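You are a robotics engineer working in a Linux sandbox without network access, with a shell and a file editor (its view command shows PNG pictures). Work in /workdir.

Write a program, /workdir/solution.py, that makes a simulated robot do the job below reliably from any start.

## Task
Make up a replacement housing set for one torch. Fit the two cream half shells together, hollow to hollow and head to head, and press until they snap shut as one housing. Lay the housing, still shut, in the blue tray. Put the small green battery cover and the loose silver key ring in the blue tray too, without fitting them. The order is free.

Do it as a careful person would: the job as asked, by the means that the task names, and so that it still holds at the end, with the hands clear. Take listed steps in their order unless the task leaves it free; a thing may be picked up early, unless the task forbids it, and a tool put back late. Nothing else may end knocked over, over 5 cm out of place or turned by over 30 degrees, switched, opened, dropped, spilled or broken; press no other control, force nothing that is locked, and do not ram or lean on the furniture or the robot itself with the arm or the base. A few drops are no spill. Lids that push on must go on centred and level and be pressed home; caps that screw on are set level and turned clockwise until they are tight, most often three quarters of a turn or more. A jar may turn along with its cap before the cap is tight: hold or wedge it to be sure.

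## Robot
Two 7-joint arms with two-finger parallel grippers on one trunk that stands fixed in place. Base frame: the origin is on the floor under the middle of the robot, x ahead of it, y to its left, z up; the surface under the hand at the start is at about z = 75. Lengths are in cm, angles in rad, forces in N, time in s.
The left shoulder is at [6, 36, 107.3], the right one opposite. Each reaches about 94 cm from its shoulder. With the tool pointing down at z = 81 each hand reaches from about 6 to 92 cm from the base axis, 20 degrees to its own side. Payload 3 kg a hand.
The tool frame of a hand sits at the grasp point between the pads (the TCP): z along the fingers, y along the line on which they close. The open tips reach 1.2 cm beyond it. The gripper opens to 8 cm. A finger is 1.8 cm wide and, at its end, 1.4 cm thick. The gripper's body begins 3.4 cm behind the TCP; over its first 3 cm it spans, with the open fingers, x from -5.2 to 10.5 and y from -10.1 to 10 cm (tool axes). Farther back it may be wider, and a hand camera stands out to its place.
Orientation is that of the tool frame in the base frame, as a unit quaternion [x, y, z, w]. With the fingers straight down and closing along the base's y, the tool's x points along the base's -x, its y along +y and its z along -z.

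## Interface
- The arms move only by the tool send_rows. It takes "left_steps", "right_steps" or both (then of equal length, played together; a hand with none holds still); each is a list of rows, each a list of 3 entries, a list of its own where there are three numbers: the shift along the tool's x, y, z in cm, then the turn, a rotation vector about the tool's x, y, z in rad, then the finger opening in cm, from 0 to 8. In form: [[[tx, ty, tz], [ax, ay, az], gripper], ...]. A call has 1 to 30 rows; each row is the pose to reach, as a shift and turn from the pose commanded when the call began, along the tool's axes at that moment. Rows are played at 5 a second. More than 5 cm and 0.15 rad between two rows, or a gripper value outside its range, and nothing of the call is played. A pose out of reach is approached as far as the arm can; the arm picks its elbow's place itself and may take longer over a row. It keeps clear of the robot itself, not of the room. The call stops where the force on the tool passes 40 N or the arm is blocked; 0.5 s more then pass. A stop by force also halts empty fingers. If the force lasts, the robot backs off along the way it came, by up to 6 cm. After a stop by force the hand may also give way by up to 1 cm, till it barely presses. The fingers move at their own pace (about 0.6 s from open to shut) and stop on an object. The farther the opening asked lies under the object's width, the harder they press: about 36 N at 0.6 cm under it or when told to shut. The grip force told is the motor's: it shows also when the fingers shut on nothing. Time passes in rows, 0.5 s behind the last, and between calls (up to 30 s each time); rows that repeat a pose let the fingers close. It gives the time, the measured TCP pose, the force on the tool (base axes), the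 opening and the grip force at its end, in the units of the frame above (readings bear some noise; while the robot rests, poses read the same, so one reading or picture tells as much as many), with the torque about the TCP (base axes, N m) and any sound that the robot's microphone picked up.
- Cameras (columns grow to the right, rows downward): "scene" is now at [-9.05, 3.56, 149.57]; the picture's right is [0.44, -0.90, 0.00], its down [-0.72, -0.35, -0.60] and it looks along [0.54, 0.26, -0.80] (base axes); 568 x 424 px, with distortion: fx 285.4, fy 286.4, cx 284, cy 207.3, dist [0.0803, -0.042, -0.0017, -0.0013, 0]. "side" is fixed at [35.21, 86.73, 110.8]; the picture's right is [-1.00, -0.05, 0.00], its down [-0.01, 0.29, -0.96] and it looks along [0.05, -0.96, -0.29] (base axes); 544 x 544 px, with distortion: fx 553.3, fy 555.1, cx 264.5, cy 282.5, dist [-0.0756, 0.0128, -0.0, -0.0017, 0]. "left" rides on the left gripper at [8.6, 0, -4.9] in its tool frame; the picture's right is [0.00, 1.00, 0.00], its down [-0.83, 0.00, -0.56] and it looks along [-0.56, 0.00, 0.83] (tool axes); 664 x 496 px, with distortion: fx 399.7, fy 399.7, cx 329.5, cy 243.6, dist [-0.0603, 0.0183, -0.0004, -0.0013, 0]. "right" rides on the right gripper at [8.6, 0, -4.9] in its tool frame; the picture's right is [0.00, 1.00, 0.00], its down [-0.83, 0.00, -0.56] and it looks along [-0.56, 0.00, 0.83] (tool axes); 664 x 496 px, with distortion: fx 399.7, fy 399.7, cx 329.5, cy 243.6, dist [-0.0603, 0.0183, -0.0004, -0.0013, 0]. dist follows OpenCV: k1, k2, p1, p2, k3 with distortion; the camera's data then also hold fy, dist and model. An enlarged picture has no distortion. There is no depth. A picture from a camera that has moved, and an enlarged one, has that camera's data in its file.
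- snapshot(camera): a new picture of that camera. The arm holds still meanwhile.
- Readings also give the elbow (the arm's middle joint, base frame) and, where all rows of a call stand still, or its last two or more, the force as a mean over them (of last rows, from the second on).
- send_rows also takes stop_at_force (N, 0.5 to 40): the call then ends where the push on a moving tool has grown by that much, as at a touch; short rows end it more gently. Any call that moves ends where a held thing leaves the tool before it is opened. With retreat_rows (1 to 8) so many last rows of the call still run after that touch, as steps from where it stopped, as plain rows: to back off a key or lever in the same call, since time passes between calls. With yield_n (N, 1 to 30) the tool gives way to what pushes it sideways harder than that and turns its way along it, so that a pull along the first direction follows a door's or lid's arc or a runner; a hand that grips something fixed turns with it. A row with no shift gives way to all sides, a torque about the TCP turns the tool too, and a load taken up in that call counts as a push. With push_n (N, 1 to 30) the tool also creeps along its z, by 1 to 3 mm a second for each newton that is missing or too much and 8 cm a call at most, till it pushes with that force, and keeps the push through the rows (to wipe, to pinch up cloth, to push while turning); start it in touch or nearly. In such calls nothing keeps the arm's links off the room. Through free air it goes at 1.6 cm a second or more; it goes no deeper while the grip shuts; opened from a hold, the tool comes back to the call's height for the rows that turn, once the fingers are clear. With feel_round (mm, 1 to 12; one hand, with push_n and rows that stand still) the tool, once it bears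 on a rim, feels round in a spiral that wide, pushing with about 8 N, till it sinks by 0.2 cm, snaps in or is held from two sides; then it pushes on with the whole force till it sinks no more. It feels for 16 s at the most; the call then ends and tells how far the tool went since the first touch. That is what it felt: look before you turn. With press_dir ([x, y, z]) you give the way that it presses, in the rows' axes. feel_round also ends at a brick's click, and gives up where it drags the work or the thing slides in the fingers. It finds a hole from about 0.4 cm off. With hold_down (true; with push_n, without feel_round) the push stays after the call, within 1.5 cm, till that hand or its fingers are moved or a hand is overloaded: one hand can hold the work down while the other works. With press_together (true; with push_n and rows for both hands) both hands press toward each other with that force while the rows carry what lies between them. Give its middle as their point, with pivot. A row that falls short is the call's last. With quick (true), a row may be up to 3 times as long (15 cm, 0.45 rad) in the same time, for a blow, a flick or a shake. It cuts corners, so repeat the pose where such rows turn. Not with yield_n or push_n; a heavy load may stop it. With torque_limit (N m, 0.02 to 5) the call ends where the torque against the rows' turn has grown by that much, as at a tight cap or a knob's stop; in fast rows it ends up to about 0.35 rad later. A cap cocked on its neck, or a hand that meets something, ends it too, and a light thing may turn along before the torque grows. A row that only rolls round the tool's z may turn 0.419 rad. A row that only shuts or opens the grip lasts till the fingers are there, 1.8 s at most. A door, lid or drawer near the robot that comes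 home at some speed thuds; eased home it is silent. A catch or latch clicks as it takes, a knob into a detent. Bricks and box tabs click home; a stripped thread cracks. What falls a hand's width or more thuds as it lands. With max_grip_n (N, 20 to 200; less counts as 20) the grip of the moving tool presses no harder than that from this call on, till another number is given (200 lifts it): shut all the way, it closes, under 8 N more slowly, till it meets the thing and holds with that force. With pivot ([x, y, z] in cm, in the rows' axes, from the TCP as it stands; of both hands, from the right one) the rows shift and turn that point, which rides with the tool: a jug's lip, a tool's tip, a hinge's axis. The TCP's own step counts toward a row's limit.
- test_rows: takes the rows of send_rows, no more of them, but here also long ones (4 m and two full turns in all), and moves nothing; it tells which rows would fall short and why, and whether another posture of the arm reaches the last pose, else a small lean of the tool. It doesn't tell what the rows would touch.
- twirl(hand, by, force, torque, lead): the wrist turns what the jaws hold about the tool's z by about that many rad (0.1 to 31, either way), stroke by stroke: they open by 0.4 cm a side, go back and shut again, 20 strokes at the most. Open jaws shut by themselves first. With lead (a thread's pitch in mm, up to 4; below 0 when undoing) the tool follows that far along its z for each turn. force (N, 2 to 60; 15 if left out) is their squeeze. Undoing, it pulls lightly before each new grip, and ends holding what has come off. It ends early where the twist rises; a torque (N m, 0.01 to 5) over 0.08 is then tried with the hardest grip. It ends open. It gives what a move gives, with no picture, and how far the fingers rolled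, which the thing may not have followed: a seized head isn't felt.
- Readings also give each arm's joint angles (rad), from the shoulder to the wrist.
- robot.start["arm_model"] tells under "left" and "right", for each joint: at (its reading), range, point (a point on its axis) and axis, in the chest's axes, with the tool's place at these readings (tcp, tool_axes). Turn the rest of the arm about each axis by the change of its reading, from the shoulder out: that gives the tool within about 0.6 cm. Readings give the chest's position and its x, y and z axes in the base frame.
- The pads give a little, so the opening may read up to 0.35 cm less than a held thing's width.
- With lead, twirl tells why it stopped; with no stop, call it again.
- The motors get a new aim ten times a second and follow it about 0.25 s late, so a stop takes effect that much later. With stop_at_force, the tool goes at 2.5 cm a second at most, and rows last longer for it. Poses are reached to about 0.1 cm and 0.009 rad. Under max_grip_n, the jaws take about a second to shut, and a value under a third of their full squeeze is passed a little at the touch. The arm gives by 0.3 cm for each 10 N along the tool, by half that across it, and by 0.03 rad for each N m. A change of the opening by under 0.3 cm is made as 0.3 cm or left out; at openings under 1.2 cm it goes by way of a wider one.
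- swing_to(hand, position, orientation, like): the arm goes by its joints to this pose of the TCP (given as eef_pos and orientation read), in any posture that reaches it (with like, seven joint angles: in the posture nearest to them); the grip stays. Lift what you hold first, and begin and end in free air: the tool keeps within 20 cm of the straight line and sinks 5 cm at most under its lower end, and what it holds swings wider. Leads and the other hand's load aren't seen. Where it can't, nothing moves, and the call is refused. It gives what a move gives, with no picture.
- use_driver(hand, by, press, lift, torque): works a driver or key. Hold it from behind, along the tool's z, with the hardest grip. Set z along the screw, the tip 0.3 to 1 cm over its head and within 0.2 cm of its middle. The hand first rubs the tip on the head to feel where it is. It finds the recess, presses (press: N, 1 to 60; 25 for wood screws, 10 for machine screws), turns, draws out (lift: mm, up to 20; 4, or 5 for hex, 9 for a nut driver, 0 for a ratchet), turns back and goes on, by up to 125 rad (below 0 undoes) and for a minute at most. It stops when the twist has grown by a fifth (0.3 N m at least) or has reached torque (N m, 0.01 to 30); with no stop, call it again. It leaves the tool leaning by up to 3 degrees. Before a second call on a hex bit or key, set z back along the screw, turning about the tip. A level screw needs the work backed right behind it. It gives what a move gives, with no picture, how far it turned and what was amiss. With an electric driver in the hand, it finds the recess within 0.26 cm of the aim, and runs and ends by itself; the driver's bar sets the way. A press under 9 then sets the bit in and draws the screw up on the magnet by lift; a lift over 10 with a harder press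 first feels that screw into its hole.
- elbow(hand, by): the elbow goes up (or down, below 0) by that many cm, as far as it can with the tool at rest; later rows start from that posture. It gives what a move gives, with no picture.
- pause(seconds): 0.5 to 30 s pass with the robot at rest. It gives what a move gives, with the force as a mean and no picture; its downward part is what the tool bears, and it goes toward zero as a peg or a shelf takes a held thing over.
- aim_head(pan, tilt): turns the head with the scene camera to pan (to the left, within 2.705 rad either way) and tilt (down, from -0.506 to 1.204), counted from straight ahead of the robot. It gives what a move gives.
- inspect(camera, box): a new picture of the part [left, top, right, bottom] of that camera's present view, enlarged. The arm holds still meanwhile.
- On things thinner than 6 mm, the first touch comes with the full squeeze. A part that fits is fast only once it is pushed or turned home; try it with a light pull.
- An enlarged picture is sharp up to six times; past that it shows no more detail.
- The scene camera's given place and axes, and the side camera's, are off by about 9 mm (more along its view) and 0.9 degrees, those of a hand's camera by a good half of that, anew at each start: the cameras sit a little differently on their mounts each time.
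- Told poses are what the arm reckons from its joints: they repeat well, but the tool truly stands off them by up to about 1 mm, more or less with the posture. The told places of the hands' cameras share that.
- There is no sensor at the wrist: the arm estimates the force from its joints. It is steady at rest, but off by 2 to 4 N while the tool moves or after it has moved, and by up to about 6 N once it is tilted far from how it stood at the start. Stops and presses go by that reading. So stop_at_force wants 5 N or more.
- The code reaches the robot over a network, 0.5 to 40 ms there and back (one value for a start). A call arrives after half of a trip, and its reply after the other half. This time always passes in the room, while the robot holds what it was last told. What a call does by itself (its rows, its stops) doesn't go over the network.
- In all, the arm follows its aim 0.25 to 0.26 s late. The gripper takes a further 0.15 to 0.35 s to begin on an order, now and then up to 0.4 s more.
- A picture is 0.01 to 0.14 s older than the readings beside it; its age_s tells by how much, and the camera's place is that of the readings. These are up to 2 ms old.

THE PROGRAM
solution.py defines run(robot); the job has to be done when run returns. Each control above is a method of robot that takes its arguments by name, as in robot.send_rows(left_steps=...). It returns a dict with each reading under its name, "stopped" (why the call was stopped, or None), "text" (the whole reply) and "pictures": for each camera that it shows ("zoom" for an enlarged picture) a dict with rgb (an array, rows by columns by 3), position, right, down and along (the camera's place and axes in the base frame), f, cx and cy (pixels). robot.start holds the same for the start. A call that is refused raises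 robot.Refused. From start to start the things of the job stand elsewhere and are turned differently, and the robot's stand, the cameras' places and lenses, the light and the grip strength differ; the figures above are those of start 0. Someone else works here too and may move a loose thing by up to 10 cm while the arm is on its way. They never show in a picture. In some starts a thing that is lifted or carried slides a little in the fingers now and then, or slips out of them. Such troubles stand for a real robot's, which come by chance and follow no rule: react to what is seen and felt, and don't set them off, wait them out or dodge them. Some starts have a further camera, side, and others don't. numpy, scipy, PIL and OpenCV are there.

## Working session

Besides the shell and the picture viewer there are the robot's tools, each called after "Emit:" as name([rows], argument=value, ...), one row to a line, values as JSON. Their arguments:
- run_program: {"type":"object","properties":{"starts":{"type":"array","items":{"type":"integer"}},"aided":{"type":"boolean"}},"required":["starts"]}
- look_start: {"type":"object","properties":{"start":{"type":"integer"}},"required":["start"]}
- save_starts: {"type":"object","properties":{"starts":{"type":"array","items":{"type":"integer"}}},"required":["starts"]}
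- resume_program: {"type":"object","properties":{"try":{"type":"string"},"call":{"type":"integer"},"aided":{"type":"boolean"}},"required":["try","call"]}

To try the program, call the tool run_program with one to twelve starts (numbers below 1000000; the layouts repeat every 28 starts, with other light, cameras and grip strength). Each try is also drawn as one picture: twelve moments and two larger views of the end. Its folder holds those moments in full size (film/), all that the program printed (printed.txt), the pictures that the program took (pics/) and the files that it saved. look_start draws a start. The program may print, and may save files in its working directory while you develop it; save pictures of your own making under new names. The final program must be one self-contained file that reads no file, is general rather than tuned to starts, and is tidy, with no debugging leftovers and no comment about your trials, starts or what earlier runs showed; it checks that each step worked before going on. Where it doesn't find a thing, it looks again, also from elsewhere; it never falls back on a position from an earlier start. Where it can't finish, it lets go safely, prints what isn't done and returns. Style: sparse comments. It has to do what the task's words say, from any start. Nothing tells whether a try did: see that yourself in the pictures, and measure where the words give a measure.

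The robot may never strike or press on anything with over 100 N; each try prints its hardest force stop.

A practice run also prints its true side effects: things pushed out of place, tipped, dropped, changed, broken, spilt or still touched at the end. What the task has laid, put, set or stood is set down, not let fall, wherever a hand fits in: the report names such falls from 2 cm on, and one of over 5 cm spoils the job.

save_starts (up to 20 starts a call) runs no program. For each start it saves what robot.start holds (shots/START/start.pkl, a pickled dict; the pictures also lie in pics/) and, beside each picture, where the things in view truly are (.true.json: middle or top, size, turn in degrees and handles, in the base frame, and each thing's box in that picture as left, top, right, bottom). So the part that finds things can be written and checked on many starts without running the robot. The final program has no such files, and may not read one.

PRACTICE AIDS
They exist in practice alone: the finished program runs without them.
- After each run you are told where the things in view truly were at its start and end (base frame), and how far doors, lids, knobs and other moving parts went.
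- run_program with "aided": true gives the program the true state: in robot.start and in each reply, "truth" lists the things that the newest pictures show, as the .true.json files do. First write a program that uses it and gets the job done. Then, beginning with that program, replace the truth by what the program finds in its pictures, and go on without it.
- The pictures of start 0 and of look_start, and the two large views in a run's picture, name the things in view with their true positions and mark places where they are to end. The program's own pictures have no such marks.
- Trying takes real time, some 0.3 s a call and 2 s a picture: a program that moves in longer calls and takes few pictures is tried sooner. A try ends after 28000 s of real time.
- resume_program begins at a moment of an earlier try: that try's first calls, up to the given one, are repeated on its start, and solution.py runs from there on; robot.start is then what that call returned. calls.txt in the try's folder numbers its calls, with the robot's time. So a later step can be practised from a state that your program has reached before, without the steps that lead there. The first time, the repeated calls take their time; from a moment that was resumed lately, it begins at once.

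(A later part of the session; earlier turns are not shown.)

```bash
cd /workdir && cat src/*.py | head -700
```

```text
"""Snap two torch half shells together; lay housing, battery cover and key ring in the blue tray."""
import collections
import contextlib
import itertools

import cv2
import numpy as np
from scipy.interpolate import CubicSpline
from scipy.ndimage import binary_fill_holes
from scipy.optimize import least_squares
from scipy.spatial import cKDTree
from scipy.spatial.transform import Rotation as Rot

UP = np.array([0.0, 0.0, 1.0])
CAM_AT = np.array([8.6, 0.0, -4.9])
CAM_ALONG = np.array([-0.5625, 0.0, 0.8268])
TIP = 1.23
CREAM, BRIGHT, BLUE = (-0.45, 1.4, -0.5), (-0.2, 0.3, 0.4), (-1.0, 0.0, 1.0)  # weights of red, green and blue
BENCH_HUE = np.array([0.99, 1.0, 1.095])
FINE = (0.4, 0.3, 0.2, 0.1, 0.06, 0.05)
COARSE = (0.7,) + FINE
SHOULDER = {'right': np.array([6.0, -36.0, 107.3]), 'left': np.array([6.0, 36.0, 107.3])}

# Outside of a half shell (x to the head, y to the handle, parting plane z = 0):
# radii in 0.1 mm, ring by ring from the tail, each ring from the handle side over the back.
TAIL_ANGLES = np.radians([2, 15, 30, 45, 60, 75, 90])
STATIONS = [-1.7, -1.3, -0.9, -0.5, -0.15, 0.15, 0.4, 0.6, 0.8, 1.0, 1.25, 1.5, 1.8, 2.2, 2.6, 2.95, 3.13]
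RADII = np.array([
    [151, 151, 151, 151, 151, 151, 151, 151, 151, 151, 151, 151, 151],
    [153, 153, 152, 150, 149, 147, 146, 145, 146, 146, 147, 147, 146],
    [160, 158, 154, 149, 142, 137, 135, 135, 137, 140, 143, 144, 145],
    [164, 162, 154, 144, 133, 126, 123, 123, 127, 132, 138, 142, 142],
    [168, 165, 154, 139, 126, 118, 114, 115, 120, 127, 135, 140, 140],
    [171, 168, 155, 134, 123, 114, 111, 112, 117, 125, 135, 139, 138],
    [179, 175, 159, 135, 122, 113, 111, 113, 120, 128, 139, 137, 131],
    [184, 180, 163, 137, 122, 113, 111, 115, 124, 132, 144, 136, 126],
    [185, 181, 164, 137, 122, 113, 111, 116, 125, 133, 144, 136, 125],
    [183, 179, 163, 137, 121, 112, 110, 114, 123, 131, 143, 137, 127],
    [178, 173, 158, 134, 120, 111, 108, 111, 118, 127, 138, 137, 131],
    [170, 165, 150, 130, 117, 108, 105, 106, 112, 119, 131, 134, 132],
    [162, 154, 141, 124, 111, 105, 102, 103, 105, 112, 121, 126, 127],
    [148, 142, 130, 115, 106, 103, 101, 102, 102, 104, 110, 114, 115],
    [131, 126, 116, 108, 104, 103, 102, 102, 101, 101, 102, 103, 104],
    [115, 113, 110, 108, 107, 107, 106, 105, 104, 104, 103, 103, 103],
    [115, 116, 114, 114, 113, 113, 112, 111, 110, 109, 109, 109, 109],
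    [122, 123, 122, 121, 120, 120, 119, 118, 118, 117, 117, 116, 117],
    [129, 129, 128, 127, 127, 125, 124, 125, 124, 123, 123, 123, 123],
    [131, 131, 130, 130, 129, 128, 128, 127, 127, 126, 126, 125, 125],
    [133, 133, 132, 131, 131, 130, 129, 129, 128, 127, 127, 127, 126],
    [134, 135, 133, 133, 132, 131, 131, 131, 130, 130, 129, 129, 128],
    [134, 133, 133, 133, 132, 131, 130, 129, 128, 127, 127, 127, 126]]) / 100
HATCH = (-2.0, -0.15, 0.43)  # battery opening: from x, to x, height


def shell_surface():
    rings, spokes = RADII.shape
    u = np.linspace(0, rings - 1, 4 * rings - 3)
    a = np.linspace(0, np.pi, 4 * spokes - 3)
    r = CubicSpline(np.arange(rings), RADII)(u)
    r = CubicSpline(np.linspace(0, np.pi, spokes), r, axis=1)(a)
    polar = np.interp(u, np.arange(len(TAIL_ANGLES)), TAIL_ANGLES)[:, None]
    x = np.interp(u, len(TAIL_ANGLES) - 1 + np.arange(len(STATIONS)), STATIONS)[:, None]
    out = np.stack(np.broadcast_arrays(-np.cos(polar), np.sin(polar) * np.cos(a), np.sin(polar) * np.sin(a)), -1)
    mesh = np.stack(np.broadcast_arrays(x, -0.15 + 0 * a, 0.0), -1) + out * r[..., None]
    for ring in mesh:
        if HATCH[0] < ring[-1, 0] < HATCH[1]:
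            k = np.flatnonzero((ring[:, 1] < -0.5) & (ring[:, 2] < HATCH[2]))[0]
            ring[k:] = ring[k] + (ring[k - 1] - ring[k]) * (HATCH[2] - ring[k, 2]) / (ring[k - 1, 2] - ring[k, 2])
    lip = mesh[-1:] - 0.17 * out[-1:]
    return np.concatenate([mesh, lip, lip])


def away_from_notches(points):
    x, y, z = points[..., 0], points[..., 1], abs(points[..., 2])
    hatch = (np.minimum(abs(x - HATCH[0]), abs(x - HATCH[1])) < 0.15) & (y < -0.5) & (z < 0.5)
    eyelet = (abs(x + 3.2) < 0.3) & (abs(y + 0.1) < 0.28) & (z < 0.22)
    button = (x > 0.1) & (x < 1.0) & (y > 0.4) & (z < 0.35)
    screw = (x > -2.8) & (x < -2.45) & (y < -0.5) & (z < 0.15)
    return ~(hatch | eyelet | button | screw)


UPPER = shell_surface()
LOWER = UPPER * [1, 1, -1]
HOUSING = np.concatenate([UPPER, LOWER[:, ::-1], UPPER[:, :1]], axis=1)

TRAY_OUTSIDE, TRAY_RIM, TRAY_INSIDE = np.array([(7.8, 9.8), (7.25, 9.25), (6.6, 8.6)])
TRAY_HEIGHT, TRAY_FLOOR = 4.0, 0.38
RING_RADIUS = 1.17
CUP_HEIGHT, CUP_RESTS = 1.2, [(-0.044, -0.056), (-0.028, -0.39)]  # pitch and roll of a half that lies hollow up
# How an upper half may rest on the lower one: shift to the side, roll, height.
PROPS = [(0, 0, 0.5), (0, 0, 1.3), (0, 0.6, 0.9), (0, -0.6, 0.9), (1.6, -0.3, 0.5), (-1.8, 0.35, 0.6),
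         (0, np.pi, 1.8), (0, 2.4, 1.5), (0, -2.4, 1.5)]


def box_outline(half, z=0.0, count=12):
    s = np.linspace(-1, 1, count + 1)[:-1] + 1 / count
    one = np.ones(count)
    xy = np.vstack([np.c_[one, s], np.c_[-s, one], np.c_[-one, -s], np.c_[s, -one]]) * half
    return np.c_[xy, np.full(len(xy), z)]


TRAY = np.array([box_outline(TRAY_OUTSIDE - 0.3, 0.0, 30), box_outline(TRAY_OUTSIDE, TRAY_HEIGHT, 30)])
SHELL_OUTLINE = np.r_[UPPER[::-1, 0], UPPER[:, -1]]
HANDLE_HOLE = np.array([(-0.85 + np.cos(a), 0.8 + 0.3 * np.sin(a), 0) for a in np.arange(0, 6.2, 0.4)])

def turn(axes, angles):
    return Rot.from_euler(axes, angles).as_matrix()


def hand_down(yaw, lean=0.0):
    """Fingers down; at yaw 0 the camera is on the robot's side, and a lean lifts the camera."""
    return turn('z', yaw) @ np.diag([-1.0, 1.0, -1.0]) @ turn('y', lean)


def heading(v):
    return np.arctan2(v[1], v[0])


def along(yaw):
    return np.array([np.cos(yaw), np.sin(yaw), 0.0])


def wrap(a):
    return (a + np.pi) % (2 * np.pi) - np.pi


def at_height(p, z):
    return np.array([p[0], p[1], z], float)


def flat_distance(a, b):
    return np.linalg.norm(np.asarray(a)[..., :2] - np.asarray(b)[..., :2], axis=-1)


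def box_distance(points, half, middle=(0, 0)):
    outside = abs(points[..., :2] - middle) - half
    return np.linalg.norm(np.maximum(outside, 0), axis=-1) + np.minimum(outside.max(-1), 0)


def angle_between(a, b):
    return Rot.from_matrix(a.T @ b).magnitude()


def colour_cast(rgb):
    """The camera's gain in each colour, from the dark film of the bench."""
    pixels = rgb.reshape(-1, 3) + 0.5
    low, high = np.percentile(pixels[:, 1], [15, 45])
    dark = pixels[(pixels[:, 1] >= low) & (pixels[:, 1] <= high)]
    return np.clip(np.median(dark / dark[:, 1:2], axis=0) / BENCH_HUE, 0.88, 1.12)


class View:
    """A picture with its camera; mount is the camera's shift and turn from its told place."""

    def __init__(self, pic, mount, cast):
        rgb = np.float32(pic['rgb'])
        self.rgb = np.minimum(rgb / np.where(rgb > 250, 1, cast), 255).astype(np.float32)
        self.told = np.array(pic['position'], float)
        u, _, vt = np.linalg.svd(np.array([pic['right'], pic['down'], pic['along']], float).T)
        self.told_axes = u @ vt
        self.K = np.array([[pic['f'], 0, pic['cx']], [0, pic.get('fy', pic['f']), pic['cy']], [0, 0, 1.0]])
        self.dist = np.array(pic.get('dist', np.zeros(5)), float)
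        self.clear = np.ones(self.rgb.shape[:2], np.uint8)
        self.remount(mount)

    def remount(self, mount):
        self.c = self.told + self.told_axes @ mount[:3]
        self.R = self.told_axes @ Rot.from_rotvec(mount[3:6]).as_matrix()

    def project(self, points):
        q = (np.asarray(points, float) - self.c) @ self.R
        z = np.maximum(q[..., 2], 1e-3)
        x, y = q[..., 0] / z, q[..., 1] / z
        k1, k2, p1, p2, k3 = self.dist
        r2 = np.minimum(x * x + y * y, 2.0)
        g = 1 + r2 * (k1 + r2 * (k2 + r2 * k3))
        u = x * g + 2 * p1 * x * y + p2 * (r2 + 2 * x * x)
        v = y * g + p1 * (r2 + 2 * y * y) + 2 * p2 * x * y
        return np.stack([self.K[0, 0] * u + self.K[0, 2], self.K[1, 1] * v + self.K[1, 2]], -1)

    def on_plane(self, uv, z):
        uv = np.asarray(uv, float).reshape(-1, 1, 2)
        n = cv2.undistortPointsIter(uv, self.K, self.dist, None, None, (3, 20, 1e-6)).reshape(-1, 2)
        d = np.c_[n, np.ones(len(n))] @ self.R.T
        return self.c + d * ((z - self.c[2]) / np.minimum(d[:, 2], -1e-3))[:, None]

    def scale(self, point):
        return self.K[0, 0] / np.linalg.norm(point - self.c)

    def inside(self, uv, margin=2):
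        h, w = self.rgb.shape[:2]
        return ((uv > margin) & (uv < [w - 1 - margin, h - 1 - margin])).all(-1)

    def sample(self, points, image):
        uv = self.project(points).astype(np.float32)
        return cv2.remap(image, uv[..., 0], uv[..., 1], cv2.INTER_LINEAR), self.inside(uv)

    def hide_hand(self, hand, gap, loaded):
        inner, wide = (0, 2.0) if loaded else (gap / 2 - 0.25, 1.3)
        tip = 2.8 if loaded else 1.5
        profile = [(inner, tip), (gap / 2 + 1.7, 1.5), (gap / 2 + 2.9, -2.0), (gap / 2 + 2.9, -3.4), (inner, -3.4)]
        for side in (-1, 1):
            corners = hand.place([(x, side * y, z) for x in (-wide, wide) for y, z in profile])
            cv2.fillConvexPoly(self.clear, cv2.convexHull(self.project(corners).astype(np.int32)), 0)

    def plan(self, z, step, centre=None, half=None):
        """The picture drawn onto a level plane: grid, colours, and where it was seen."""
        if centre is None:
            centre = self.on_plane(self.K[:2, 2], z)[0]
            half = min(0.9 * np.linalg.norm(centre - self.c), 40)
        grid = plane_grid(centre, half, step, z)
        blur = 0.4 * step * self.scale(at_height(centre, z))
        rgb, seen = self.sample(grid, cv2.GaussianBlur(self.rgb, (0, 0), blur))
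        steep = flat_distance(grid, self.c) < 1.8 * (self.c[2] - z)
        return grid, rgb, seen & steep & (self.sample(grid, self.clear)[0] > 0)


def plane_grid(centre, half, step, z):
    a = np.arange(-half, half + step / 2, step)
    x, y = np.meshgrid(centre[0] + a, centre[1] + a, indexing='ij')
    return np.dstack([x, y, np.full_like(x, z)])


def disc(radius):
    return cv2.getStructuringElement(cv2.MORPH_ELLIPSE, (2 * int(round(radius)) + 1,) * 2)


def grow(mask, radius):
    return cv2.dilate(mask.astype(np.uint8), disc(radius)) > 0


def bench_print(view):
    """The bench's lettering, free of gloss, and a mask of what is not bench."""
    r, g, b = cv2.split(view.rgb)
    other = (view.rgb.min(2) > 150) | (g > 175) | (g - r > 22) | (b - r > 50) | (r - g > 90) | (view.clear == 0)
    return r - b, grow(other, 3).astype(np.float32)


def match_print(a, b, centre, z, search, step=0.07, win=20):
    grid = plane_grid(centre, 18, step, z)
    maps = []
    for view in (a, b):
        ink, other = bench_print(view)
        image, seen = view.sample(grid, ink)
        image = cv2.GaussianBlur(image, (0, 0), 1.0)
        near = np.linalg.norm(grid - view.c, axis=2) < 45
        maps.append((image - cv2.GaussianBlur(image, (0, 0), 7), seen & near & (view.sample(grid, other)[0] < 0.01)))
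    (first, free_a), (second, free_b) = maps
    s = int(search / step)
    e = win + s + 1
    usable = np.zeros(first.shape, np.uint8)
    usable[e:-e, e:-e] = cv2.erode((free_a & free_b).astype(np.uint8), np.ones((2 * win + 1,) * 2))[e:-e, e:-e]
    corners = cv2.goodFeaturesToTrack(first, 80, 0.05, 16, mask=usable, blockSize=15)
    found = []
    for x, y in [] if corners is None else corners.reshape(-1, 2).astype(int):
        m = cv2.matchTemplate(second[y - win - s:y + win + s + 1, x - win - s:x + win + s + 1],
                              first[y - win:y + win + 1, x - win:x + win + 1], cv2.TM_CCOEFF_NORMED)
        _, top, _, (i, j) = cv2.minMaxLoc(m)
        if top < 0.8 or not (0 < i < 2 * s and 0 < j < 2 * s):
            continue
        n = m[j - 1:j + 2, i - 1:i + 2].astype(float)
        mixed = (n[2, 2] + n[0, 0] - n[2, 0] - n[0, 2]) / 4
        bend = np.array([[n[2, 1] - 2 * top + n[0, 1], mixed], [mixed, n[1, 2] - 2 * top + n[1, 0]]])
        d = -np.linalg.pinv(bend) @ [(n[2, 1] - n[0, 1]) / 2, (n[1, 2] - n[1, 0]) / 2]
        if abs(d).max() < 1:
            shift = step * np.array([j - s + d[0], i - s + d[1], 0])
            found.append(np.r_[a.project(grid[y, x]), b.project(grid[y, x] + shift)])
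    return np.array(found).reshape(-1, 4)


def calibrate(views, bench):
    """The mount and bench height at which all views of the lettering agree, and the number of matches."""
    guess = np.r_[np.zeros(6), bench]
    spread = np.array([0.5, 0.5, 0.5, 0.01, 0.01, 0.01, 0.3])
    x, count = guess, 0
    for search in (1.8, 0.35):
        for view in views:
            view.remount(x)
        spots = [view.on_plane(view.K[:2, 2] - [0, 30], x[6])[0] for view in views]
        pairs = [(views[i], views[j], match_print(views[i], views[j], (spots[i] + spots[j]) / 2, x[6], search))
                 for i, j in itertools.combinations(range(len(views)), 2) if flat_distance(spots[i], spots[j]) < 24]
        pairs = [pair for pair in pairs if len(pair[2]) > 3]

        def misfit(x):
            for view in views:
                view.remount(x)
            gaps = [(a.on_plane(m[:, :2], x[6]) - b.on_plane(m[:, 2:], x[6]))[:, :2].ravel() for a, b, m in pairs]
            return np.concatenate(gaps + [0.02 * (x - guess) / spread])

        x = least_squares(misfit, x, loss='soft_l1', f_scale=0.02, x_scale=spread).x
        count = np.sum(abs(misfit(x)[:-7]) < 0.05) // 2
    return x[:6], x[6], count


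def silhouette(view, mesh, count=240):
    """Vertices on the outline of a mesh in a view, with the outward normals in the picture."""
    uv = view.project(mesh)
    flat = uv.reshape(-1, 2)
    q = (uv - flat.min(0)) * 300 / np.ptp(flat, axis=0).max() + 10
    mask = np.zeros((320, 320), np.uint8)
    c = (q[::2, ::2] * 16).round().astype(np.int32)
    for quad in np.stack([c[:-1, :-1], c[1:, :-1], c[1:, 1:], c[:-1, 1:]], 2).reshape(-1, 4, 2):
        cv2.fillConvexPoly(mask, quad, 255, 8, 4)
    border = max(cv2.findContours(mask, cv2.RETR_EXTERNAL, cv2.CHAIN_APPROX_NONE)[0], key=len)[:, 0].astype(float)
    tangent = sum(np.roll(border, -d, 0) - np.roll(border, d, 0) for d in (2, 3, 4, 5))
    normal = np.c_[-tangent[:, 1], tangent[:, 0]] / (np.linalg.norm(tangent, axis=1)[:, None] + 1e-9)
    pick = np.linspace(0, len(border) - 1, count).astype(int)
    border, normal, q = border[pick], normal[pick], q.reshape(-1, 2)
    distance, near = cKDTree(q).query(border, 12)
    outward = np.einsum('ijk,ik->ij', q[near] - border[:, None], normal)
    best = np.arange(count), (outward - 0.02 * distance ** 2).argmax(1)
    keep = (distance[best] < 4) & (outward[best] > -1.5)
    index, first = np.unique(near[best][keep], return_index=True)
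    return index, normal[keep][first]


def rim(view, mesh):
    """As silhouette, for the rim of a shell that lies hollow up."""
    ids = np.arange(mesh[..., 0].size).reshape(mesh.shape[:2])[:-2]
< truncated lines 320-391 >
...e = slope / (0.01 * scale), e / scale
        level = turn('z', heading(R[:, 0]))
        J = np.c_[slope, np.cross(points - t, slope) @ level]
        drift = np.r_[t - guess.t, Rot.from_matrix(R @ guess.R.T).as_rotvec() @ level]
        x = np.zeros(6)
        for _ in range(5):
            w = np.clip(strength / 12, 0, 1) / (1 + ((e - J @ x) / (reach / 3)) ** 2)
            x = np.linalg.solve(J.T @ (J * w[:, None]) + stiffness, J.T @ (w * e) - stiffness @ drift)
        t, R = t + x[:3], Rot.from_rotvec(level @ x[3:]).as_matrix() @ R
        score = np.mean((abs(e - J @ x) < 0.6 * reach) & (strength > 5))
    return Pose(R, t, score)



class Arm:
    def __init__(self, robot, name):
        self.robot, self.name = robot, name
        self.mount = np.zeros(6)
        self.cast = colour_cast(robot.start['pictures'][name]['rgb'])
        self.heard = ''
        self.read(robot.start)
        self.opening = min(self.gap, 8.0)

    def read(self, reply):
        self.p = np.array(reply[self.name + '_eef_pos'], float)
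        self.R = Rot.from_quat(reply[self.name + '_orientation']).as_matrix()
        self.gap = reply[self.name + '_finger_gap']
        self.force = np.array(reply[self.name + '_force'], float)
        self.joints = reply[self.name + '_joint angles']
        self.stopped = reply['stopped']
        self.heard += ' '.join(line for line in reply['text'].splitlines() if line.startswith('heard'))

    @property
    def pose(self):
        return Pose(self.R, self.p)

    @property
    def yaw(self):
        return heading(self.R[:, 1]) - np.pi / 2

    def send(self, steps, **options):
        rows = [[np.asarray(d, float).tolist(), np.asarray(w, float).tolist(), float(self.opening)] for d, w in steps]
        self.read(self.robot.send_rows(**{self.name + '_steps': rows}, **options))

    def bearing(self, p):
        return heading(p - SHOULDER[self.name])

    def twist(self, p, R):
        """How far from the middle of its range the wrist stands in this pose."""
        return wrap(heading(R[:, 1]) - np.pi / 2 - self.bearing(p) - 0.785)

    def reach(self, p, R):
        """How far, in cm, the arm is from being fully stretched or folded in this pose."""
        flange = p - 21 * R[:, 2] - SHOULDER[self.name]
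        span = np.hypot(flange @ R[:, 2], np.linalg.norm(np.cross(flange, R[:, 2])) - 8.8)
        return min(71 - span, span - 21)

    def path(self, p, R, step, bow=0 * UP, turning=(0, 1)):
        """Poses on a bowed way to a goal; over one stretch of it the hand turns, as the wrist's range allows."""
        sweep = wrap(heading(R[:, 1]) - heading(self.R[:, 1]))
        if abs(sweep) > 0.3:
            now = self.twist(self.p, self.R)
            now += 2 * np.pi * round((-self.joints[6] - 0.785 - now) / (2 * np.pi))
            sweep = self.twist(p, R) + self.bearing(p) - now - self.bearing(self.p)
        tilt = Rot.from_matrix(self.R.T @ turn('z', -sweep) @ R).as_rotvec()
        length = max(np.linalg.norm(p - self.p + side * np.pi * bow) for side in (-1, 1))
        n = int(max(length / step, (abs(sweep) + np.linalg.norm(tilt)) / (0.135 * np.ptp(turning)))) + 1
        shares = np.arange(1, n + 1) / n
        return [(self.p + (p - self.p) * s + bow * np.sin(np.pi * s),
                 turn('z', sweep * t) @ self.R @ Rot.from_rotvec(tilt * t).as_matrix())
                for s, t in zip(shares, np.interp(shares, turning, (0, 1)))]

    def at(self, p, R, within=0.4, angle=0.04):
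        return np.linalg.norm(self.p - p) < within and angle_between(self.R, R) < angle

    def move(self, p, R=None, step=4.0, rest=0, route=(), hop=lambda q: 0, **options):
        p, R = np.array(p, float), self.R if R is None else R
        path = [(q + hop(q) * UP, Q) for q, Q in self.path(p, R, step, *route)]
        for _ in range(3):
            while path:
                part = list(itertools.takewhile(lambda q: angle_between(self.R, q[1]) < 2.8, path[:30 - rest]))
                path = path[len(part):]
                steps = [(self.R.T @ (q - self.p), Rot.from_matrix(self.R.T @ Q).as_rotvec()) for q, Q in part]
                self.send(steps + steps[-1:] * (0 if path else rest), **options)
                if self.stopped:
                    return False
                if not self.at(*part[-1], 0.8, 0.013):
                    break
            if self.at(p, R):
                return True
            rejoin, *onward = path or [(p, R)]
            path = self.path(*rejoin, step) + onward
        return False

    def settle(self, p, R, within):
        for slack in np.linspace(1, 1.8, 7):
            if self.stopped or flat_distance(self.p, p) < within * slack and self.at(p, R, 0.12, 0.008 * slack):
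                break
            self.move(p, R, step=1.0, rest=1)

    def shift(self, d, step=1.0, rest=0, **options):
        n = min(int(np.linalg.norm(d) / step) + 1, 30 - rest)
        steps = [(self.R.T @ d * k / n, np.zeros(3)) for k in range(1, n + 1)]
        self.send(steps + steps[-1:] * rest, **options)

    def press(self, spot, force, more, **options):
        """Raises a downward push by so much more, and stays on its spot though the arm gives way outwards."""
        d = at_height(0.5 * (spot - self.p) - 2e-4 * more * (spot - SHOULDER[self.name]), 0)
        if force <= 30:
            options.update(push_n=force)
        else:
            d -= 0.05 * more * UP
        self.send([(self.R.T @ d * min(k / 4, 1), np.zeros(3)) for k in range(1, 9)], **options)

    def jaws(self, opening, rows=4, **options):
        self.opening = opening
        self.send([(np.zeros(3), np.zeros(3))] * rows, **options)

    def aim(self, target, distance, yaw, lean):
        R = hand_down(yaw, lean)
        return Pose(R, target - R @ (distance * CAM_ALONG + CAM_AT))

    def view(self, pic):
        view = View(pic, self.mount, self.cast)
        view.hide_hand(self.pose, self.gap, self.opening == 0)
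        return view

    def look(self):
        return self.view(self.robot.snapshot(camera=self.name)['pictures'][self.name])

    def zoom(self, target, half):
        lens = self.robot.start['pictures'][self.name]
        q = self.R.T @ (target - self.p) - CAM_AT
        depth = max(q @ CAM_ALONG, 1.0)
        middle = np.array([q[1], q @ np.cross(CAM_ALONG, [0, 1, 0])]) * lens['f'] / depth + [lens['cx'], lens['cy']]
        size = np.array(lens['rgb'].shape[1::-1])
        span = np.minimum(half * lens['f'] / depth * size / size[1], size / 2)
        middle = np.clip(middle, span, size - span)
        box = np.r_[middle - span, middle + span].astype(int).tolist()
        return self.view(self.robot.inspect(camera=self.name, box=box)['pictures']['zoom'])


def peaks(score, least, apart):
    top = (score > least) & (score >= cv2.dilate(score, disc(apart)))
    found = []
    for cell in sorted(zip(*np.nonzero(top)), key=lambda cell: -score[cell]):
        if all(np.hypot(cell[0] - i, cell[1] - j) > apart for i, j in found):
            found.append(cell)
    return found


def match_shape(grid, member, outlines, band, turns, least):
    """Poses at which a shape is filled with member and the band around it is free of it."""
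    step = grid[1, 0, 0] - grid[0, 0, 0]
    n = int((np.linalg.norm(outlines[0][:, :2], axis=1).max() + band) / step) + 1
    scores = []
    for R in turns:
        shape = np.zeros((2 * n + 1,) * 2, np.uint8)
        corners = [(((o @ R.T)[:, 1::-1] / step + n) * 16).astype(np.int32) for o in outlines]
        inside = cv2.fillPoly(shape, corners, 1, shift=4) > 0
        around = grow(inside, band / step) & ~inside
        kernel = inside / inside.sum() - around / around.sum()
        scores.append(cv2.filter2D(np.float32(member), -1, kernel, borderType=cv2.BORDER_CONSTANT))
    scores = np.array(scores)
    best = scores.max(0)
    return [Pose(turns[scores[:, i, j].argmax()], grid[i, j], best[i, j]) for i, j in peaks(best, least, 2.0 / step)]


def find_shells(view, bench, degrees=range(0, 360, 10)):
    """Cream half shells or housings; the white torches have the same shape but no cream in their shading."""
    grid, rgb, seen = view.plan(bench + 0.7, 0.2)
    r, g, b = cv2.split(rgb)
    white = np.where(seen, rgb.min(2), 0)
    lit = (white - cv2.morphologyEx(white, cv2.MORPH_OPEN, disc(10)) > 30) & (g > 150)
    cream = (g > 110) & (b < 0.88 * g)
    member = seen & (r > 0.92 * g) & (r < 1.16 * g) & (b < 1.08 * g) & (lit | cream)
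    turns = [turn('ZX', [yaw, roll]) for yaw in np.radians(degrees) for roll in (0, np.pi)]
    found = match_shape(grid, member, [SHELL_OUTLINE, HANDLE_HOLE], 0.4, turns, 0.42)
    for pose in found:
        body = member & (box_distance(pose.local(grid), (3.1, 1.5)) < 0)
        pose.score -= 8 * max(np.percentile((b / (g + 1))[body], 12) - 0.85, 0)
    return [pose for pose in found if pose.score > 0.42]


def find_covers(view, bench, **where):
    step = 0.04 if where else 0.12
    grid, rgb, seen = view.plan(bench + 0.3, step, **where)
    r, g, b = cv2.split(rgb)
    green = seen & (g > 80) & np.where(g > 245, r < 0.9 * g, (r < 0.8 * g) & (b < 0.88 * g))
    _, labels, stats, _ = cv2.connectedComponentsWithStats(np.uint8(binary_fill_holes(green)))
    found = []
    for k in 1 + np.flatnonzero(stats[1:, cv2.CC_STAT_AREA] * step ** 2 > 1.5):
        points = grid[labels == k]
        spread, axes = np.linalg.eigh(np.cov(points[:, :2].T))
        width, length = np.sqrt(12 * spread)
        if 2.8 < length < 4.3 and 0.5 < width < 2.0 and len(points) * step ** 2 > 0.88 * length * width:
            found.append(Pose(turn('z', heading(axes[:, 1])), at_height(points.mean(0), bench), 1 - abs(length - 3.5)))
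    return found


def find_rings(view, bench, **where):
    """Silver rings, each with its y along the line on which its chain is least in the way."""
    step = 0.04 if where else 0.09
    grid, rgb, seen = view.plan(bench + 0.15, step, **where)
    white = cv2.GaussianBlur(np.where(seen, rgb.min(2), 0), (0, 0), 0.06 / step)
    padded, n = np.pad(white, 50), len(white)

    def at(radius, a):
        i, j = np.round(50 + radius / step * along(a)[:2]).astype(int)
        return padded[i:i + n, j:j + n]

    ridges = [at(RING_RADIUS, a) - np.maximum(at(RING_RADIUS - 0.36, a), at(RING_RADIUS + 0.36, a))
              for a in np.arange(24) * np.pi / 12]
    score = sum(np.clip(ridge / 30, -0.5, 1) for ridge in ridges) / 24
    thin = cv2.morphologyEx(white, cv2.MORPH_TOPHAT, disc(0.35 / step))
    r, g, b = cv2.split(rgb)
    metal = np.maximum(thin - 25, 0) * ((b > 0.85 * g) & (r > 0.62 * b))
    found = []
    for cell in peaks(score, 0.45, 1.5 / step):
        near = flat_distance(grid, grid[cell])
        centre = np.average(grid[near < 0.25], axis=0, weights=np.maximum(score[near < 0.25] - 0.7 * score[cell], 0))
        beside = (near > 1.55) & (near < 3.6)
        yaw = min(np.arange(18) * np.pi / 18,
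                  key=lambda a: metal[beside] @ np.exp(-((grid[beside] - centre) @ along(a) / 1.3) ** 2))
        found.append(Pose(turn('z', yaw), at_height(centre, bench), score[cell]))
    return found


def white_bodies(view, ring, shells):
    """Square millimetres round a ring that look like a white torch, and the share of them in view."""
    grid, rgb, seen = view.plan(ring.t[2] + 1.0, 0.1, ring.t, 8)
    r, g, b = cv2.split(rgb)
    bulk = cv2.morphologyEx(np.where(seen, rgb.min(2), 0), cv2.MORPH_OPEN, disc(7))
    marks = (bulk > 110) & (bulk - cv2.erode(np.where(seen, bulk, 255), disc(3)) > 50)
    if not shells:
        cream = np.uint8((g > 130) & (b < 0.85 * g) & (r < 1.16 * g))
        marks &= ~grow(cv2.morphologyEx(cream, cv2.MORPH_OPEN, disc(2)), 12)
    marks = grow(marks, 3)
    for shell in shells:
        marks &= flat_distance(grid, shell.t) > 4.4
    near = flat_distance(grid, ring.t) < 5.4
    return marks[near], seen[near].mean()


def fit_tray(view, guess):
    return fit_pose(view, TRAY, guess, [3, 3, 0.01, 0.001, 0.001, 0.3], walls, tint=BLUE, reaches=(1.5, 1, 0.6, 0.4))


def blue(rgb):
    r, g, b = cv2.split(rgb)
    return (b > 1.2 * g) & (b > r + 45)


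def tray_stands(view, tray, contents):
    """Whether a view, however little it shows of the tray, agrees with the tray's pose."""
    grid, rgb, seen = view.plan(tray.t[2] + TRAY_HEIGHT, 0.25)
    down = (grid - view.c) * TRAY_HEIGHT / (view.c[2] - grid[..., 2:])
    outside = np.min([box_distance(tray.local(grid + s * down), TRAY_OUTSIDE) for s in (0, 0.5, 1)], axis=0)
    bare = (rgb[..., 2] - rgb[..., 0] < 0.3 * rgb[..., 2]) & (rgb[..., 1] < 125)
    for thing in contents:
        bare &= flat_distance(grid + 0.7 * down, thing.t) > 4.5
    wrong = seen & np.where(outside < 0, bare, blue(rgb)) & (abs(outside) > 0.6)
    return cv2.erode(wrong.astype(np.uint8), disc(1)).sum() < 20


def find_trays(view, bench):
    grid, rgb, seen = view.plan(bench + TRAY_HEIGHT, 0.4)
    turns = turn('z', np.arange(24)[:, None] * np.pi / 24)
    found = match_shape(grid, seen * (blue(rgb) - 0.4), [box_outline(TRAY_OUTSIDE)], 1.5, turns, 0.5)
    trays = [fit_tray(view, Pose(pose.R, at_height(pose.t, bench))) for pose in found[:1]]
    return [Pose(tray.R, tray.t, tray.score * found[0].score) for tray in trays if tray.score > 0.6]


def find_press(views, bench):
    """Points along the edge of the largest teal patch."""
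    grid = plane_grid((65, 0), 50, 0.5, bench + 2)
    teal = np.zeros(grid.shape[:2], np.uint8)
    for view in views:
        _, rgb, seen = view.plan(bench + 2, 0.5, (65, 0), 50)
        r, g, b = cv2.split(rgb)
        here = seen & (g > 1.2 * r + 6) & (b > 0.97 * g) & (b < 1.28 * g) & (g < 150)
        teal |= cv2.morphologyEx(here.astype(np.uint8), cv2.MORPH_OPEN, disc(2))
    patches = cv2.findContours(teal, cv2.RETR_EXTERNAL, cv2.CHAIN_APPROX_NONE)[0]
    j, i = max(patches, key=cv2.contourArea, default=np.zeros((0, 1, 2), int))[::2, 0].T
    return grid[i, j]


def find_front(views, bench):
    """The x of the bench's near edge, where its lettering begins."""
    ink, count = 0, 0
    for view in views:
        grid, rgb, seen = view.plan(bench, 0.2, (40, -17), 26)
        letters = rgb[..., 0] - rgb[..., 2]
        letters = abs(letters - cv2.blur(letters, (9, 1)))
        seen = cv2.erode(seen.astype(np.uint8), disc(5))
        ink, count = ink + (np.minimum(letters, 10) * seen).sum(1), count + seen.sum(1)
    share = ink / np.maximum(count, 1)
    return grid[np.argmin(np.cumsum(share - 0.5 * np.median(share[len(share) // 2:]))), 0, 0]


def fit_dome(view, guess, reaches=FINE):
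    return fit_pose(view, UPPER, guess, [1, 1, 0.02, 0.002, 0.002, 0.3], reaches=reaches)


def fit_cup(view, mesh, guess):
    """A half that lies hollow up shows either its rim or, where that is lit, its outer wall."""
    fits = [fit_pose(view, mesh, guess, [1, 1, 0.03, 0.01, 0.005, 0.3], edge, tint=tint, reaches=COARSE)
            for edge, tint in ((rim, BRIGHT), (silhouette, CREAM))]
    return max(fits, key=lambda fit: fit.score)
```

```bash
cd /workdir && sed -n 1,400p src/e_job.py
```

```text
class Trouble(Exception):
    """A step has failed; the cost is taken from the patience left for the thing in hand."""

    def __init__(self, why, cost=2):
        super().__init__(why)
        self.cost = cost


# Where the camera looks, from how far, and the hand's yaw and lean.
SURVEY = [((44, -25), 33, 0.0, 0.6), ((60, -26), 30, 1.3, 0.45), ((58, -5), 30, 0.5, 0.15),
          ((46, 19), 38, 0.15, 0.3), ((58, 20), 42, 0.15, 0.0), ((42, -2), 30, 2.4, 0.6)]
CLOSE_UPS = [((46, -16), 18, 3.1, 0.1), ((46, -14), 17, 1.0, 0.0)]
FURTHER = [((33, -30), 30, 2.6, 0.0), ((54, -42), 36, 2.6, 0.6), ((70, -16), 34, 2.9, 0.5), ((60, 2), 32, 3.2, 0.6),
           ((38, 22), 40, 2.6, 0.45), ((32, 6), 36, 1.6, 0.5), ((50, -14), 40, -0.8, 0.6)]
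PARKED = (24, 52, 108)
OTHER_SIDES = np.array([2.2, np.pi, -2.2])
PARTS = ('housing', 'cover', 'ring')
HALF_SIZE = {'upper': (3.3, 1.8), 'lower': (3.3, 1.8), 'housing': (3.3, 1.9), 'cover': (1.9, 0.7), 'ring': (2.0, 1.4)}
AROUND = np.arange(8) * np.pi / 4
TURNINGS = [(0, 1), (0, 0.5), (0.5, 1), (0.25, 0.75)]
CHAIN = 2.8

# turn: of the closing line from the thing's y; at: in the thing's x and y; tips: height over the floor, or a preload.
Grip = collections.namedtuple('Grip', 'turn at opening widths tips cost')
END_GRIP = Grip(np.pi / 2, (-0.03, -0.12), 7.4, (5.9, 6.5), 0.1, 0)
SIDE_GRIPS = [Grip(0, (-0.7, 0.15), 4.8, (2.2, 3.6), 0.1, 0), Grip(0, (2.0, -0.15), 3.8, (1.2, 3), 0.1, 1)]
GRIPS = {
    'lower': [Grip(np.pi / 2, (-0.03, -0.15), 7.6, (5.9, 6.6), 0.55, 0)],
    'housing': [Grip(np.pi / 2, (-0.03, -0.15), 7.8, (5.9, 6.6), 0.7, 0),
                Grip(0, (-0.7, 0.15), 4.6, (2.2, 3.5), 0.4, 2), Grip(0, (2.0, -0.15), 3.6, (1.8, 3), 0.4, 3)],
    'cover': [Grip(0, (x, 0), gap, (0.8, 1.5), -0.15, 2 * abs(x) + 2.8 - gap)
              for x in (0, -1, 1) for gap in (2.8, 1.9)],
    'ring': [Grip(a, (0, 0), 3.9, (2, 2.8), -0.1, 3 * abs(a)) for a in (0, -0.5, 0.5, -1, 1, 1.5)]}
# held: the thing's pose in the hand; hang: its depth under the TCP; origin: the hand's pose as it took it.
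Load = collections.namedtuple('Load', 'name grip held hang origin')
CARRY_GRIP = 20
PUSHES = (1, 10, 13, 16, 19, 22, 25, 28, 30, 34, 38, 42)
LEAD_IN = np.array([-0.03, 0.045, 0])  # from here the pins draw the lower half in; from the other side they flick it
TIPPING = -1.3  # the way a half is tipped over, from the arm's bearing


def is_rolled(lower):
    return abs(lower.R[2, 1]) > 0.2


def high_grips(upper, floor):
    """Grips for an upper half that rests on something: by its ends, level with its rim, else by its sides."""
    tail, middle, head = upper.place([(x, -0.15, 0) for x in (-3.2, 0, 3.1)])[:, 2] - floor
    leaning = middle < 0.9
    tips = max(min(tail + 0.15 - 0.25 * leaning, head + 0.8), 0.5) if upper.R[2, 2] > 0 else max(tail - 0.6, 1.35)
    downhill = -np.sign(upper.R[2, 1])
    ends = [Grip(np.pi / 2, (-0.03, downhill * aside - 0.15), 7.9, (5.5, 6.7), tips, cost)
            for aside, cost in ((0.6 * leaning, 0), (0.3, 0.3))]
    return ends + [Grip(0, (0, 0), 5.0, (1.2, 3.6), max(middle, 0.6), 0.6)]


class Bench:
    """Knows where the things lie, and takes the right hand among them."""

    def __init__(self, robot):
        self.robot, self.arm = robot, Arm(robot, 'right')
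        self.top, self.front = 75.0, 30.0
        self.press = np.zeros((0, 3))
        self.places = {}
        self.leads = {}
        self.handled = set()
        self.load = None

    @property
    def shut(self):
        return self.arm.heard.rfind('snap') > self.arm.heard.rfind('pop')

    def clearance(self, p, R):
        """Room between the hand and the bench press, seen from above."""
        if not len(self.press):
            return 99.0
        points = Pose(hand_down(heading(R[:, 1]) - np.pi / 2), p - 6 * R[:, 2]).local(self.press)
        wrist = flat_distance(self.press, p - 16 * R[:, 2]) - 7
        return min(box_distance(points, (2.2, 10.3)).min(), box_distance(points, (8, 2), (2.7, 0)).min(), wrist.min())

    def comfort(self, pose):
        """The least of the margins, in cm, that a pose leaves the arm; up to 3."""
        p, R = pose.t, pose.R
        return min(self.clearance(p, R), 10 * (2.7 - abs(self.arm.twist(p, R))), 3 * self.arm.reach(p, R), 3)

    def merit(self, pose):
        twist = self.arm.twist(pose.t, pose.R)
        turning = abs(twist - self.arm.twist(self.arm.p, self.arm.R)) + abs(twist)
        return self.comfort(pose) + 4 * min(self.clearance(pose.t, pose.R) - 1, 0) - 0.05 * turning

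    def outlines(self, *but):
        filled = np.vstack([box_outline((1, 1), 0, 8), box_outline((0.5, 0.4), 0, 3)])
        return [pose.place(filled * [*HALF_SIZE[name], 0])
                for name, pose in self.places.items() if name not in (*but, 'tray')]

    def tray_walls(self):
        return [self.places['tray'].place(box_outline(half, 0, 24)) for half in (TRAY_INSIDE, TRAY_RIM, TRAY_OUTSIDE)]

    def finger_room(self, pose, opening, *but):
        """Room between the open fingers and the tray's walls or the other things."""
        inside, *rim = self.tray_walls()
        low, high = np.vstack(self.outlines(*but) + [inside]), np.vstack(rim)
        return min(box_distance(pose.local(low), (0.9, opening / 2 + 1.5)).min(),
                   box_distance(pose.local(high), (1.2, opening / 2 + 2.5)).min())

    def off_rim(self, point):
        return abs(box_distance(self.places['tray'].local(point), TRAY_RIM))

    def brink(self, point):
        """How far a point lies within the strip from which a falling thing might leave the bench."""
        return max(self.front + 8 - point[0], 0)

    def in_tray(self, point):
        return 'tray' in self.places and box_distance(self.places['tray'].local(point), TRAY_INSIDE) < 0

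    def floor(self, point):
        return self.top + TRAY_FLOOR * self.in_tray(point)

    def go(self, p, R=None, **options):
        if not self.arm.move(p, R, **options):
            raise Trouble(self.arm.stopped or 'a pose is out of reach', 1 if self.dropped() else 3)

    def rise(self, height, step=2.5):
        if self.arm.p[2] < height - 0.2:
            self.go(at_height(self.arm.p, height), step=step)

    def travel(self, p, R, **options):
        """Takes a route that keeps off the press and the tray's walls and, with a load, passes over bare bench."""
        arm, below = self.arm, self.outlines(self.load.name) if self.load else []

        def hazard(q, Q):
            room = self.clearance(q, Q)
            risk = max(2.5 - room, 10 * (1 - room), 0) + max(-3 * arm.reach(q, Q), 30 * (abs(arm.twist(q, Q)) - 2.7), 0)
            if self.load:
                over_things = sum(max(3.5 - flat_distance(points, q).min(), 0) for points in below)
                risk += 0.3 * self.brink(q) + 0.2 * over_things
                if q[2] - self.load.hang < self.top + TRAY_HEIGHT:
                    risk += 3 * max(7 - self.off_rim(q), 0)
            return risk

        def cost(route):
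            risk = np.mean([hazard(*pose) for pose in arm.path(p, R, 2.0, *route)])
            return 10 * risk + 0.05 * np.linalg.norm(route[0]) - np.ptp(route[1])

        aside, back = along(heading(p - arm.p) + np.pi / 2), -along(arm.bearing(p))
        bows = [size * aside for size in ((0, 3, -3, 6, -6, 10, -10) if flat_distance(p, arm.p) > 8 else (0,))]
        route = min(itertools.product(bows, TURNINGS[:1]), key=cost)
        if min(self.clearance(*pose) for pose in arm.path(p, R, 2.0, *route)) < 2:
            route = min(itertools.product(bows + [5 * back, 10 * back], TURNINGS), key=cost)
        self.go(p, R, route=route, **options)

    def head_for(self, pose):
        """Travels to a pose for a look, which does not have to be reached."""
        with contextlib.suppress(Trouble):
            self.travel(pose.t, pose.R, rest=3)

    def untangle(self):
        """Brings the elbow back on top where it has swung out."""
        arm = self.arm
        if abs(arm.joints[2]) > 1.0 and not self.load:
            log('UNTANGLE', arm.joints)
            p, R = at_height((50, -24), self.top + 26), hand_down(1.0)
            arm.move(at_height(arm.p, max(arm.p[2], self.top + 14)))
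            self.head_for(Pose(R, p))
            arm.read(self.robot.swing_to(hand='right', position=p.tolist(), like=[0.27, 0, 0, 2.3, 0, 0.9, -0.73],
                                         orientation=Rot.from_matrix(R).as_quat().tolist()))

    def candidates(self, view, kind):
        if kind == 'tray':
            return find_trays(view, self.top)
        if kind == 'cover':
            return find_covers(view, self.top)
        if kind == 'shell':
            return [pose for pose in find_shells(view, self.top + 0.8 * self.shut)
                    if not len(self.press) or flat_distance(self.press, pose.t).min() > 3]
        rings = [ring for ring in find_rings(view, self.top) if ring.score > 0.6 or self.in_tray(ring.t)]
        for ring in rings:
            marks, share = self.torch_marks(view, ring)
            ring.score -= 0.5 if marks.sum() > 150 else 0.25 * (share < 0.9)
        return rings

    def torch_marks(self, view, ring):
        shells = [pose for name, pose in self.places.items() if name in ('upper', 'lower', 'housing')]
        marks, share = white_bodies(view, ring, shells)
        return marks & (not self.in_tray(ring.t)), share

    def hangs_on_torch(self, view, ring):
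        """Gloss on the bench moves with the camera; a torch stays where it is."""
        marks = self.torch_marks(view, ring)[0]
        if marks.sum() > 100:
            marks &= self.torch_marks(self.hover(ring.t, self.arm.yaw + OTHER_SIDES), ring)[0]
        log('marks', ring.t, marks.sum())
        return marks.sum() > 100

    def take_in(self, views):
        """Lists for each kind of thing the places where the views show one, best first."""
        for kind in ('tray', 'shell', 'cover', 'ring'):
            found = [pose for view in views for pose in self.candidates(view, kind)]
            leads = self.leads[kind] = []
            for pose in sorted(found, key=lambda pose: -pose.score):
                new = all(flat_distance(pose.t, lead.t) > 2.0 for lead in leads)
                if new and self.arm.reach(pose.t, hand_down(0)) > -5:
                    leads.append(pose)
            if kind != 'shell' and leads and (kind == 'tray' or kind not in self.places):
                self.places[kind] = leads[0]

    def overlook(self, stations):
        views = []
        self.untangle()
        self.rise(self.top + 14)
        for spot, distance, yaw, lean in stations:
            pose = self.arm.aim(at_height(spot, self.top), distance, yaw, lean)
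            if self.clearance(pose.t, pose.R) > 1:
                self.head_for(pose)
                views.append(self.arm.look())
        return views

    def park_left(self):
        """The idle hand may stand beside the press's lever, so it rises above that before it draws back."""
        left = Arm(self.robot, 'left')
        for _ in range(3):
            if left.move(at_height(left.p, self.top + 41), step=1.0, stop_at_force=8):
                break
            left.move(left.p + [-3, 0, -1], step=1.0, stop_at_force=8)
        if not (left.move(left.p + [-12, 0, 0]) and left.move(PARKED)):
            left.move(PARKED, stop_at_force=8)
        log('left', left.p)

    def survey(self):
        self.park_left()
        views = self.overlook(SURVEY + CLOSE_UPS)
        self.arm.mount, self.top, count = calibrate(views, self.top)
        log('cal', self.arm.mount, round(self.top, 3), count, self.arm.cast)
        self.press, self.front = find_press(views, self.top), find_front(views, self.top)
        log('front', self.front)
        self.take_in(views)
        if 'tray' not in self.places:
            self.find_tray()
        if self.places['tray'].score < 0.8:
            self.look_into_tray()
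        log({k: [(p.t[:2].round(1).tolist(), round(float(p.score), 2)) for p in v] for k, v in self.leads.items()}, self.press.min(0), self.press.max(0))

    def find_tray(self):
        for stations in (SURVEY, FURTHER):
            self.take_in(self.overlook(stations))
            if self.leads['tray']:
                return
        raise Trouble('the tray is not to be found', 10)

    def hover(self, target, yaws, distance=21):
        self.untangle()
        self.arm.opening = 8
        self.rise(self.top + 9)
        poses = [self.arm.aim(at_height(target, self.top), distance, yaw, lean) for yaw in yaws for lean in (0.3, 0.1)]
        goal = max(poses, key=lambda pose: self.merit(pose) + abs(pose.R[2, 0]))
        if self.comfort(goal) > -3:
            self.head_for(goal)
        return self.arm.look()

    def look_into_tray(self, yaws=AROUND):
        view = self.hover(self.places['tray'].t, yaws, 24)
        self.places['tray'] = next(iter(find_trays(view, self.top)), self.places['tray'])
        log('tray seen', self.places['tray'].t, eul(self.places['tray'].R), spy(self, 'tray'))
        return view

    def identify(self, view, kind, pose):
        if kind != 'shell':
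            return None if kind == 'ring' and self.hangs_on_torch(view, pose) else kind, pose
        close = self.arm.zoom(pose.t, 4.5)
        if self.shut:
            fit = fit_housing(close, pose, self.floor(pose.t))
            log('housing', fit.t, eul(fit.R), round(fit.score, 2), spy(self, 'housing'))
            return 'housing', fit if fit.score > 0.6 else pose
        name, pose = fit_shell(close, pose, self.floor(pose.t))
        log('fit', name, pose.t, eul(pose.R), round(pose.score, 2), spy(self, name or 'upper'))
        return name, pose

    def examine(self, kind, lead, wanted):
        """Looks at a place from close by, from either side if need be, and notes what lies there or near it."""
        yaws = heading(lead.R[:, 0]) + (np.pi / 2 if kind == 'shell' else 0) + np.array([0, np.pi])
        for last_look in (False, True):
            view = self.hover(lead.t, yaws)
            seen = set()
            for pose in sorted(self.candidates(view, kind), key=lambda pose: flat_distance(pose.t, lead.t))[:3]:
                name, pose = self.identify(view, kind, pose)
                if name and name not in seen:
                    self.places[name] = pose
                    seen.add(name)
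                if name == wanted:
                    break
            if wanted in seen:
                if last_look or flat_distance(self.places[wanted].t, lead.t) < 5:
                    return True
                lead = self.places[wanted]
            elif seen and wanted not in self.places:
                return False
            else:
                yaws = self.arm.yaw + OTHER_SIDES
        return False

    def locate(self, name):
        kind = name if name in ('cover', 'ring') else 'shell'
        last = self.places.get(name)
        if last and self.examine(kind, last, name):
            return self.places[name]
        for stations in ([SURVEY, FURTHER] if last else [None, SURVEY, FURTHER]):
            if stations:
                self.take_in(self.overlook(stations))
            taken = [pose.t for other, pose in self.places.items() if other not in (name, 'tray')]

            def promise(lead):
                known = any(flat_distance(lead.t, p) < 1 for p in taken)
                return lead.score - known - (0.01 * flat_distance(lead.t, last.t) if last else 0)

            leads = [lead for lead in self.leads[kind]
                     if name not in self.handled or flat_distance(lead.t, last.t) < 25]
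            for lead in sorted(leads[:4], key=promise, reverse=True):
                if self.examine(kind, lead, name):
                    return self.places[name]
        raise Trouble(f'the {name} is not to be found', 10)


class Job(Bench):
    def __init__(self, robot):
        super().__init__(robot)
        self.laid = set()
        self.tray_home, self.tray_doubted = None, False
        self.missed, self.askew = None, False
        self.failures = collections.Counter()

    def grip_pose(self, thing, grip, side):
        yaw = heading(thing.R[:, 0]) + grip.turn + side * np.pi
        spot = thing.place([*grip.at, 0])
        return Pose(hand_down(yaw), at_height(spot, self.floor(thing.t) + TIP))

    def choose_grip(self, name, thing, grips, bonus=lambda side: 0, beneath=()):
        """The best grip and its side; None where the fingers have no room, or have missed too often."""
        if sum(self.failures.values()) >= (2 if self.in_tray(thing.t) else 4):
            return None
        options = []
        for grip, side in itertools.product(grips, (0, 1)):
            pose = self.grip_pose(thing, grip, side)
            room = self.finger_room(pose, grip.opening, name, *beneath)
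            if room > 0.1 and self.comfort(pose) > -3:
                cost = grip.cost + 0.4 * self.failures[name, grip.turn, grip.cost]
                options.append((min(room, 0.5) - cost + 0.5 * self.merit(pose) + bonus(side), grip, side))
        return max(options, key=lambda option: option[0])[1:] if options else None

    def way_out(self, name, thing):
        """The slide that leaves most room for a grip, and squeezes the thing against nothing."""
        grip = GRIPS.get(name, [END_GRIP])[0]
        near = np.vstack(self.outlines(name) + self.tray_walls() + [self.press])

        def worth(way):
            stages = [Pose(thing.R, thing.t + s * way) for s in np.linspace(0, 1, 6)]
            rooms = [min(box_distance(pose.local(near), HALF_SIZE[name]).min(), 0.8) for pose in stages]
            grip_room = self.finger_room(self.grip_pose(stages[-1], grip, 0), grip.opening, name)
            risk = 3 * (rooms[0] - min(rooms)) + self.brink(stages[-1].t) * (not self.in_tray(thing.t))
            risk += 20 * any(self.in_tray(pose.t) != self.in_tray(thing.t) for pose in stages)
            return min(grip_room, 1) + np.mean(rooms) - risk - 0.05 * np.linalg.norm(way)

        lengths = (2.4,) if self.in_tray(thing.t) else (2, 3.5, 5, 7)  # the tray may slide along
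        return max((length * along(a) for length in lengths for a in np.arange(16) * np.pi / 8), key=worth)

    def drag(self, name, thing):
        """Slides a thing out into the open under the shut finger tips."""
        arm, way = self.arm, self.way_out(name, thing)
        middle = at_height(thing.t, self.floor(thing.t) + TIP)
        ahead = middle + 0.4 * along(heading(way))

        def worth(pose):
            room = min(self.finger_room(Pose(pose.R, pose.t + s * way), 0, name) for s in (0, 0.5, 1))
            return 5 * min(room, 0.3) + self.merit(pose) - flat_distance(pose.t, ahead)

        yaws = heading(self.places['tray'].R[:, 0]) + np.arange(12) * np.pi / 6
        spots = [ahead] + [middle + 0.85 * along(yaw) for yaw in yaws]
        goal = max((Pose(hand_down(yaw), spot) for yaw in yaws for spot in spots), key=worth)
        spot = goal.t
        log('drag', name, thing.t, way, round(self.finger_room(goal, 0, name), 2), spot - middle, spy(self, name))
        self.failures.clear()
        arm.jaws(0, 8)
        self.travel(spot + 6 * UP, goal.R)
        arm.move(spot + 3.2 * UP, step=1.0, stop_at_force=8)
        if not arm.stopped:
            arm.shift(-3.5 * UP, step=0.15, stop_at_force=5)
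        log(' on', arm.p - spot, arm.force)
        if arm.p[2] < spot[2] + 3.2:
            arm.shift(way, step=0.3, push_n=5)
            self.places[name] = Pose(thing.R, thing.t + way)
        self.rise(self.top + 7)
        arm.jaws(8, 1)

    def refind(self, name, thing):
        """The last look before a grasp, with the fingers already above the thing."""
        view, floor = self.arm.zoom(thing.t + 0.5 * UP * (name == 'upper'), 3.6), self.floor(thing.t)
        if name in ('cover', 'ring'):
            find = find_covers if name == 'cover' else find_rings
            found = [Pose(thing.R, pose.t) for pose in find(view, floor, centre=thing.t, half=4)]
```

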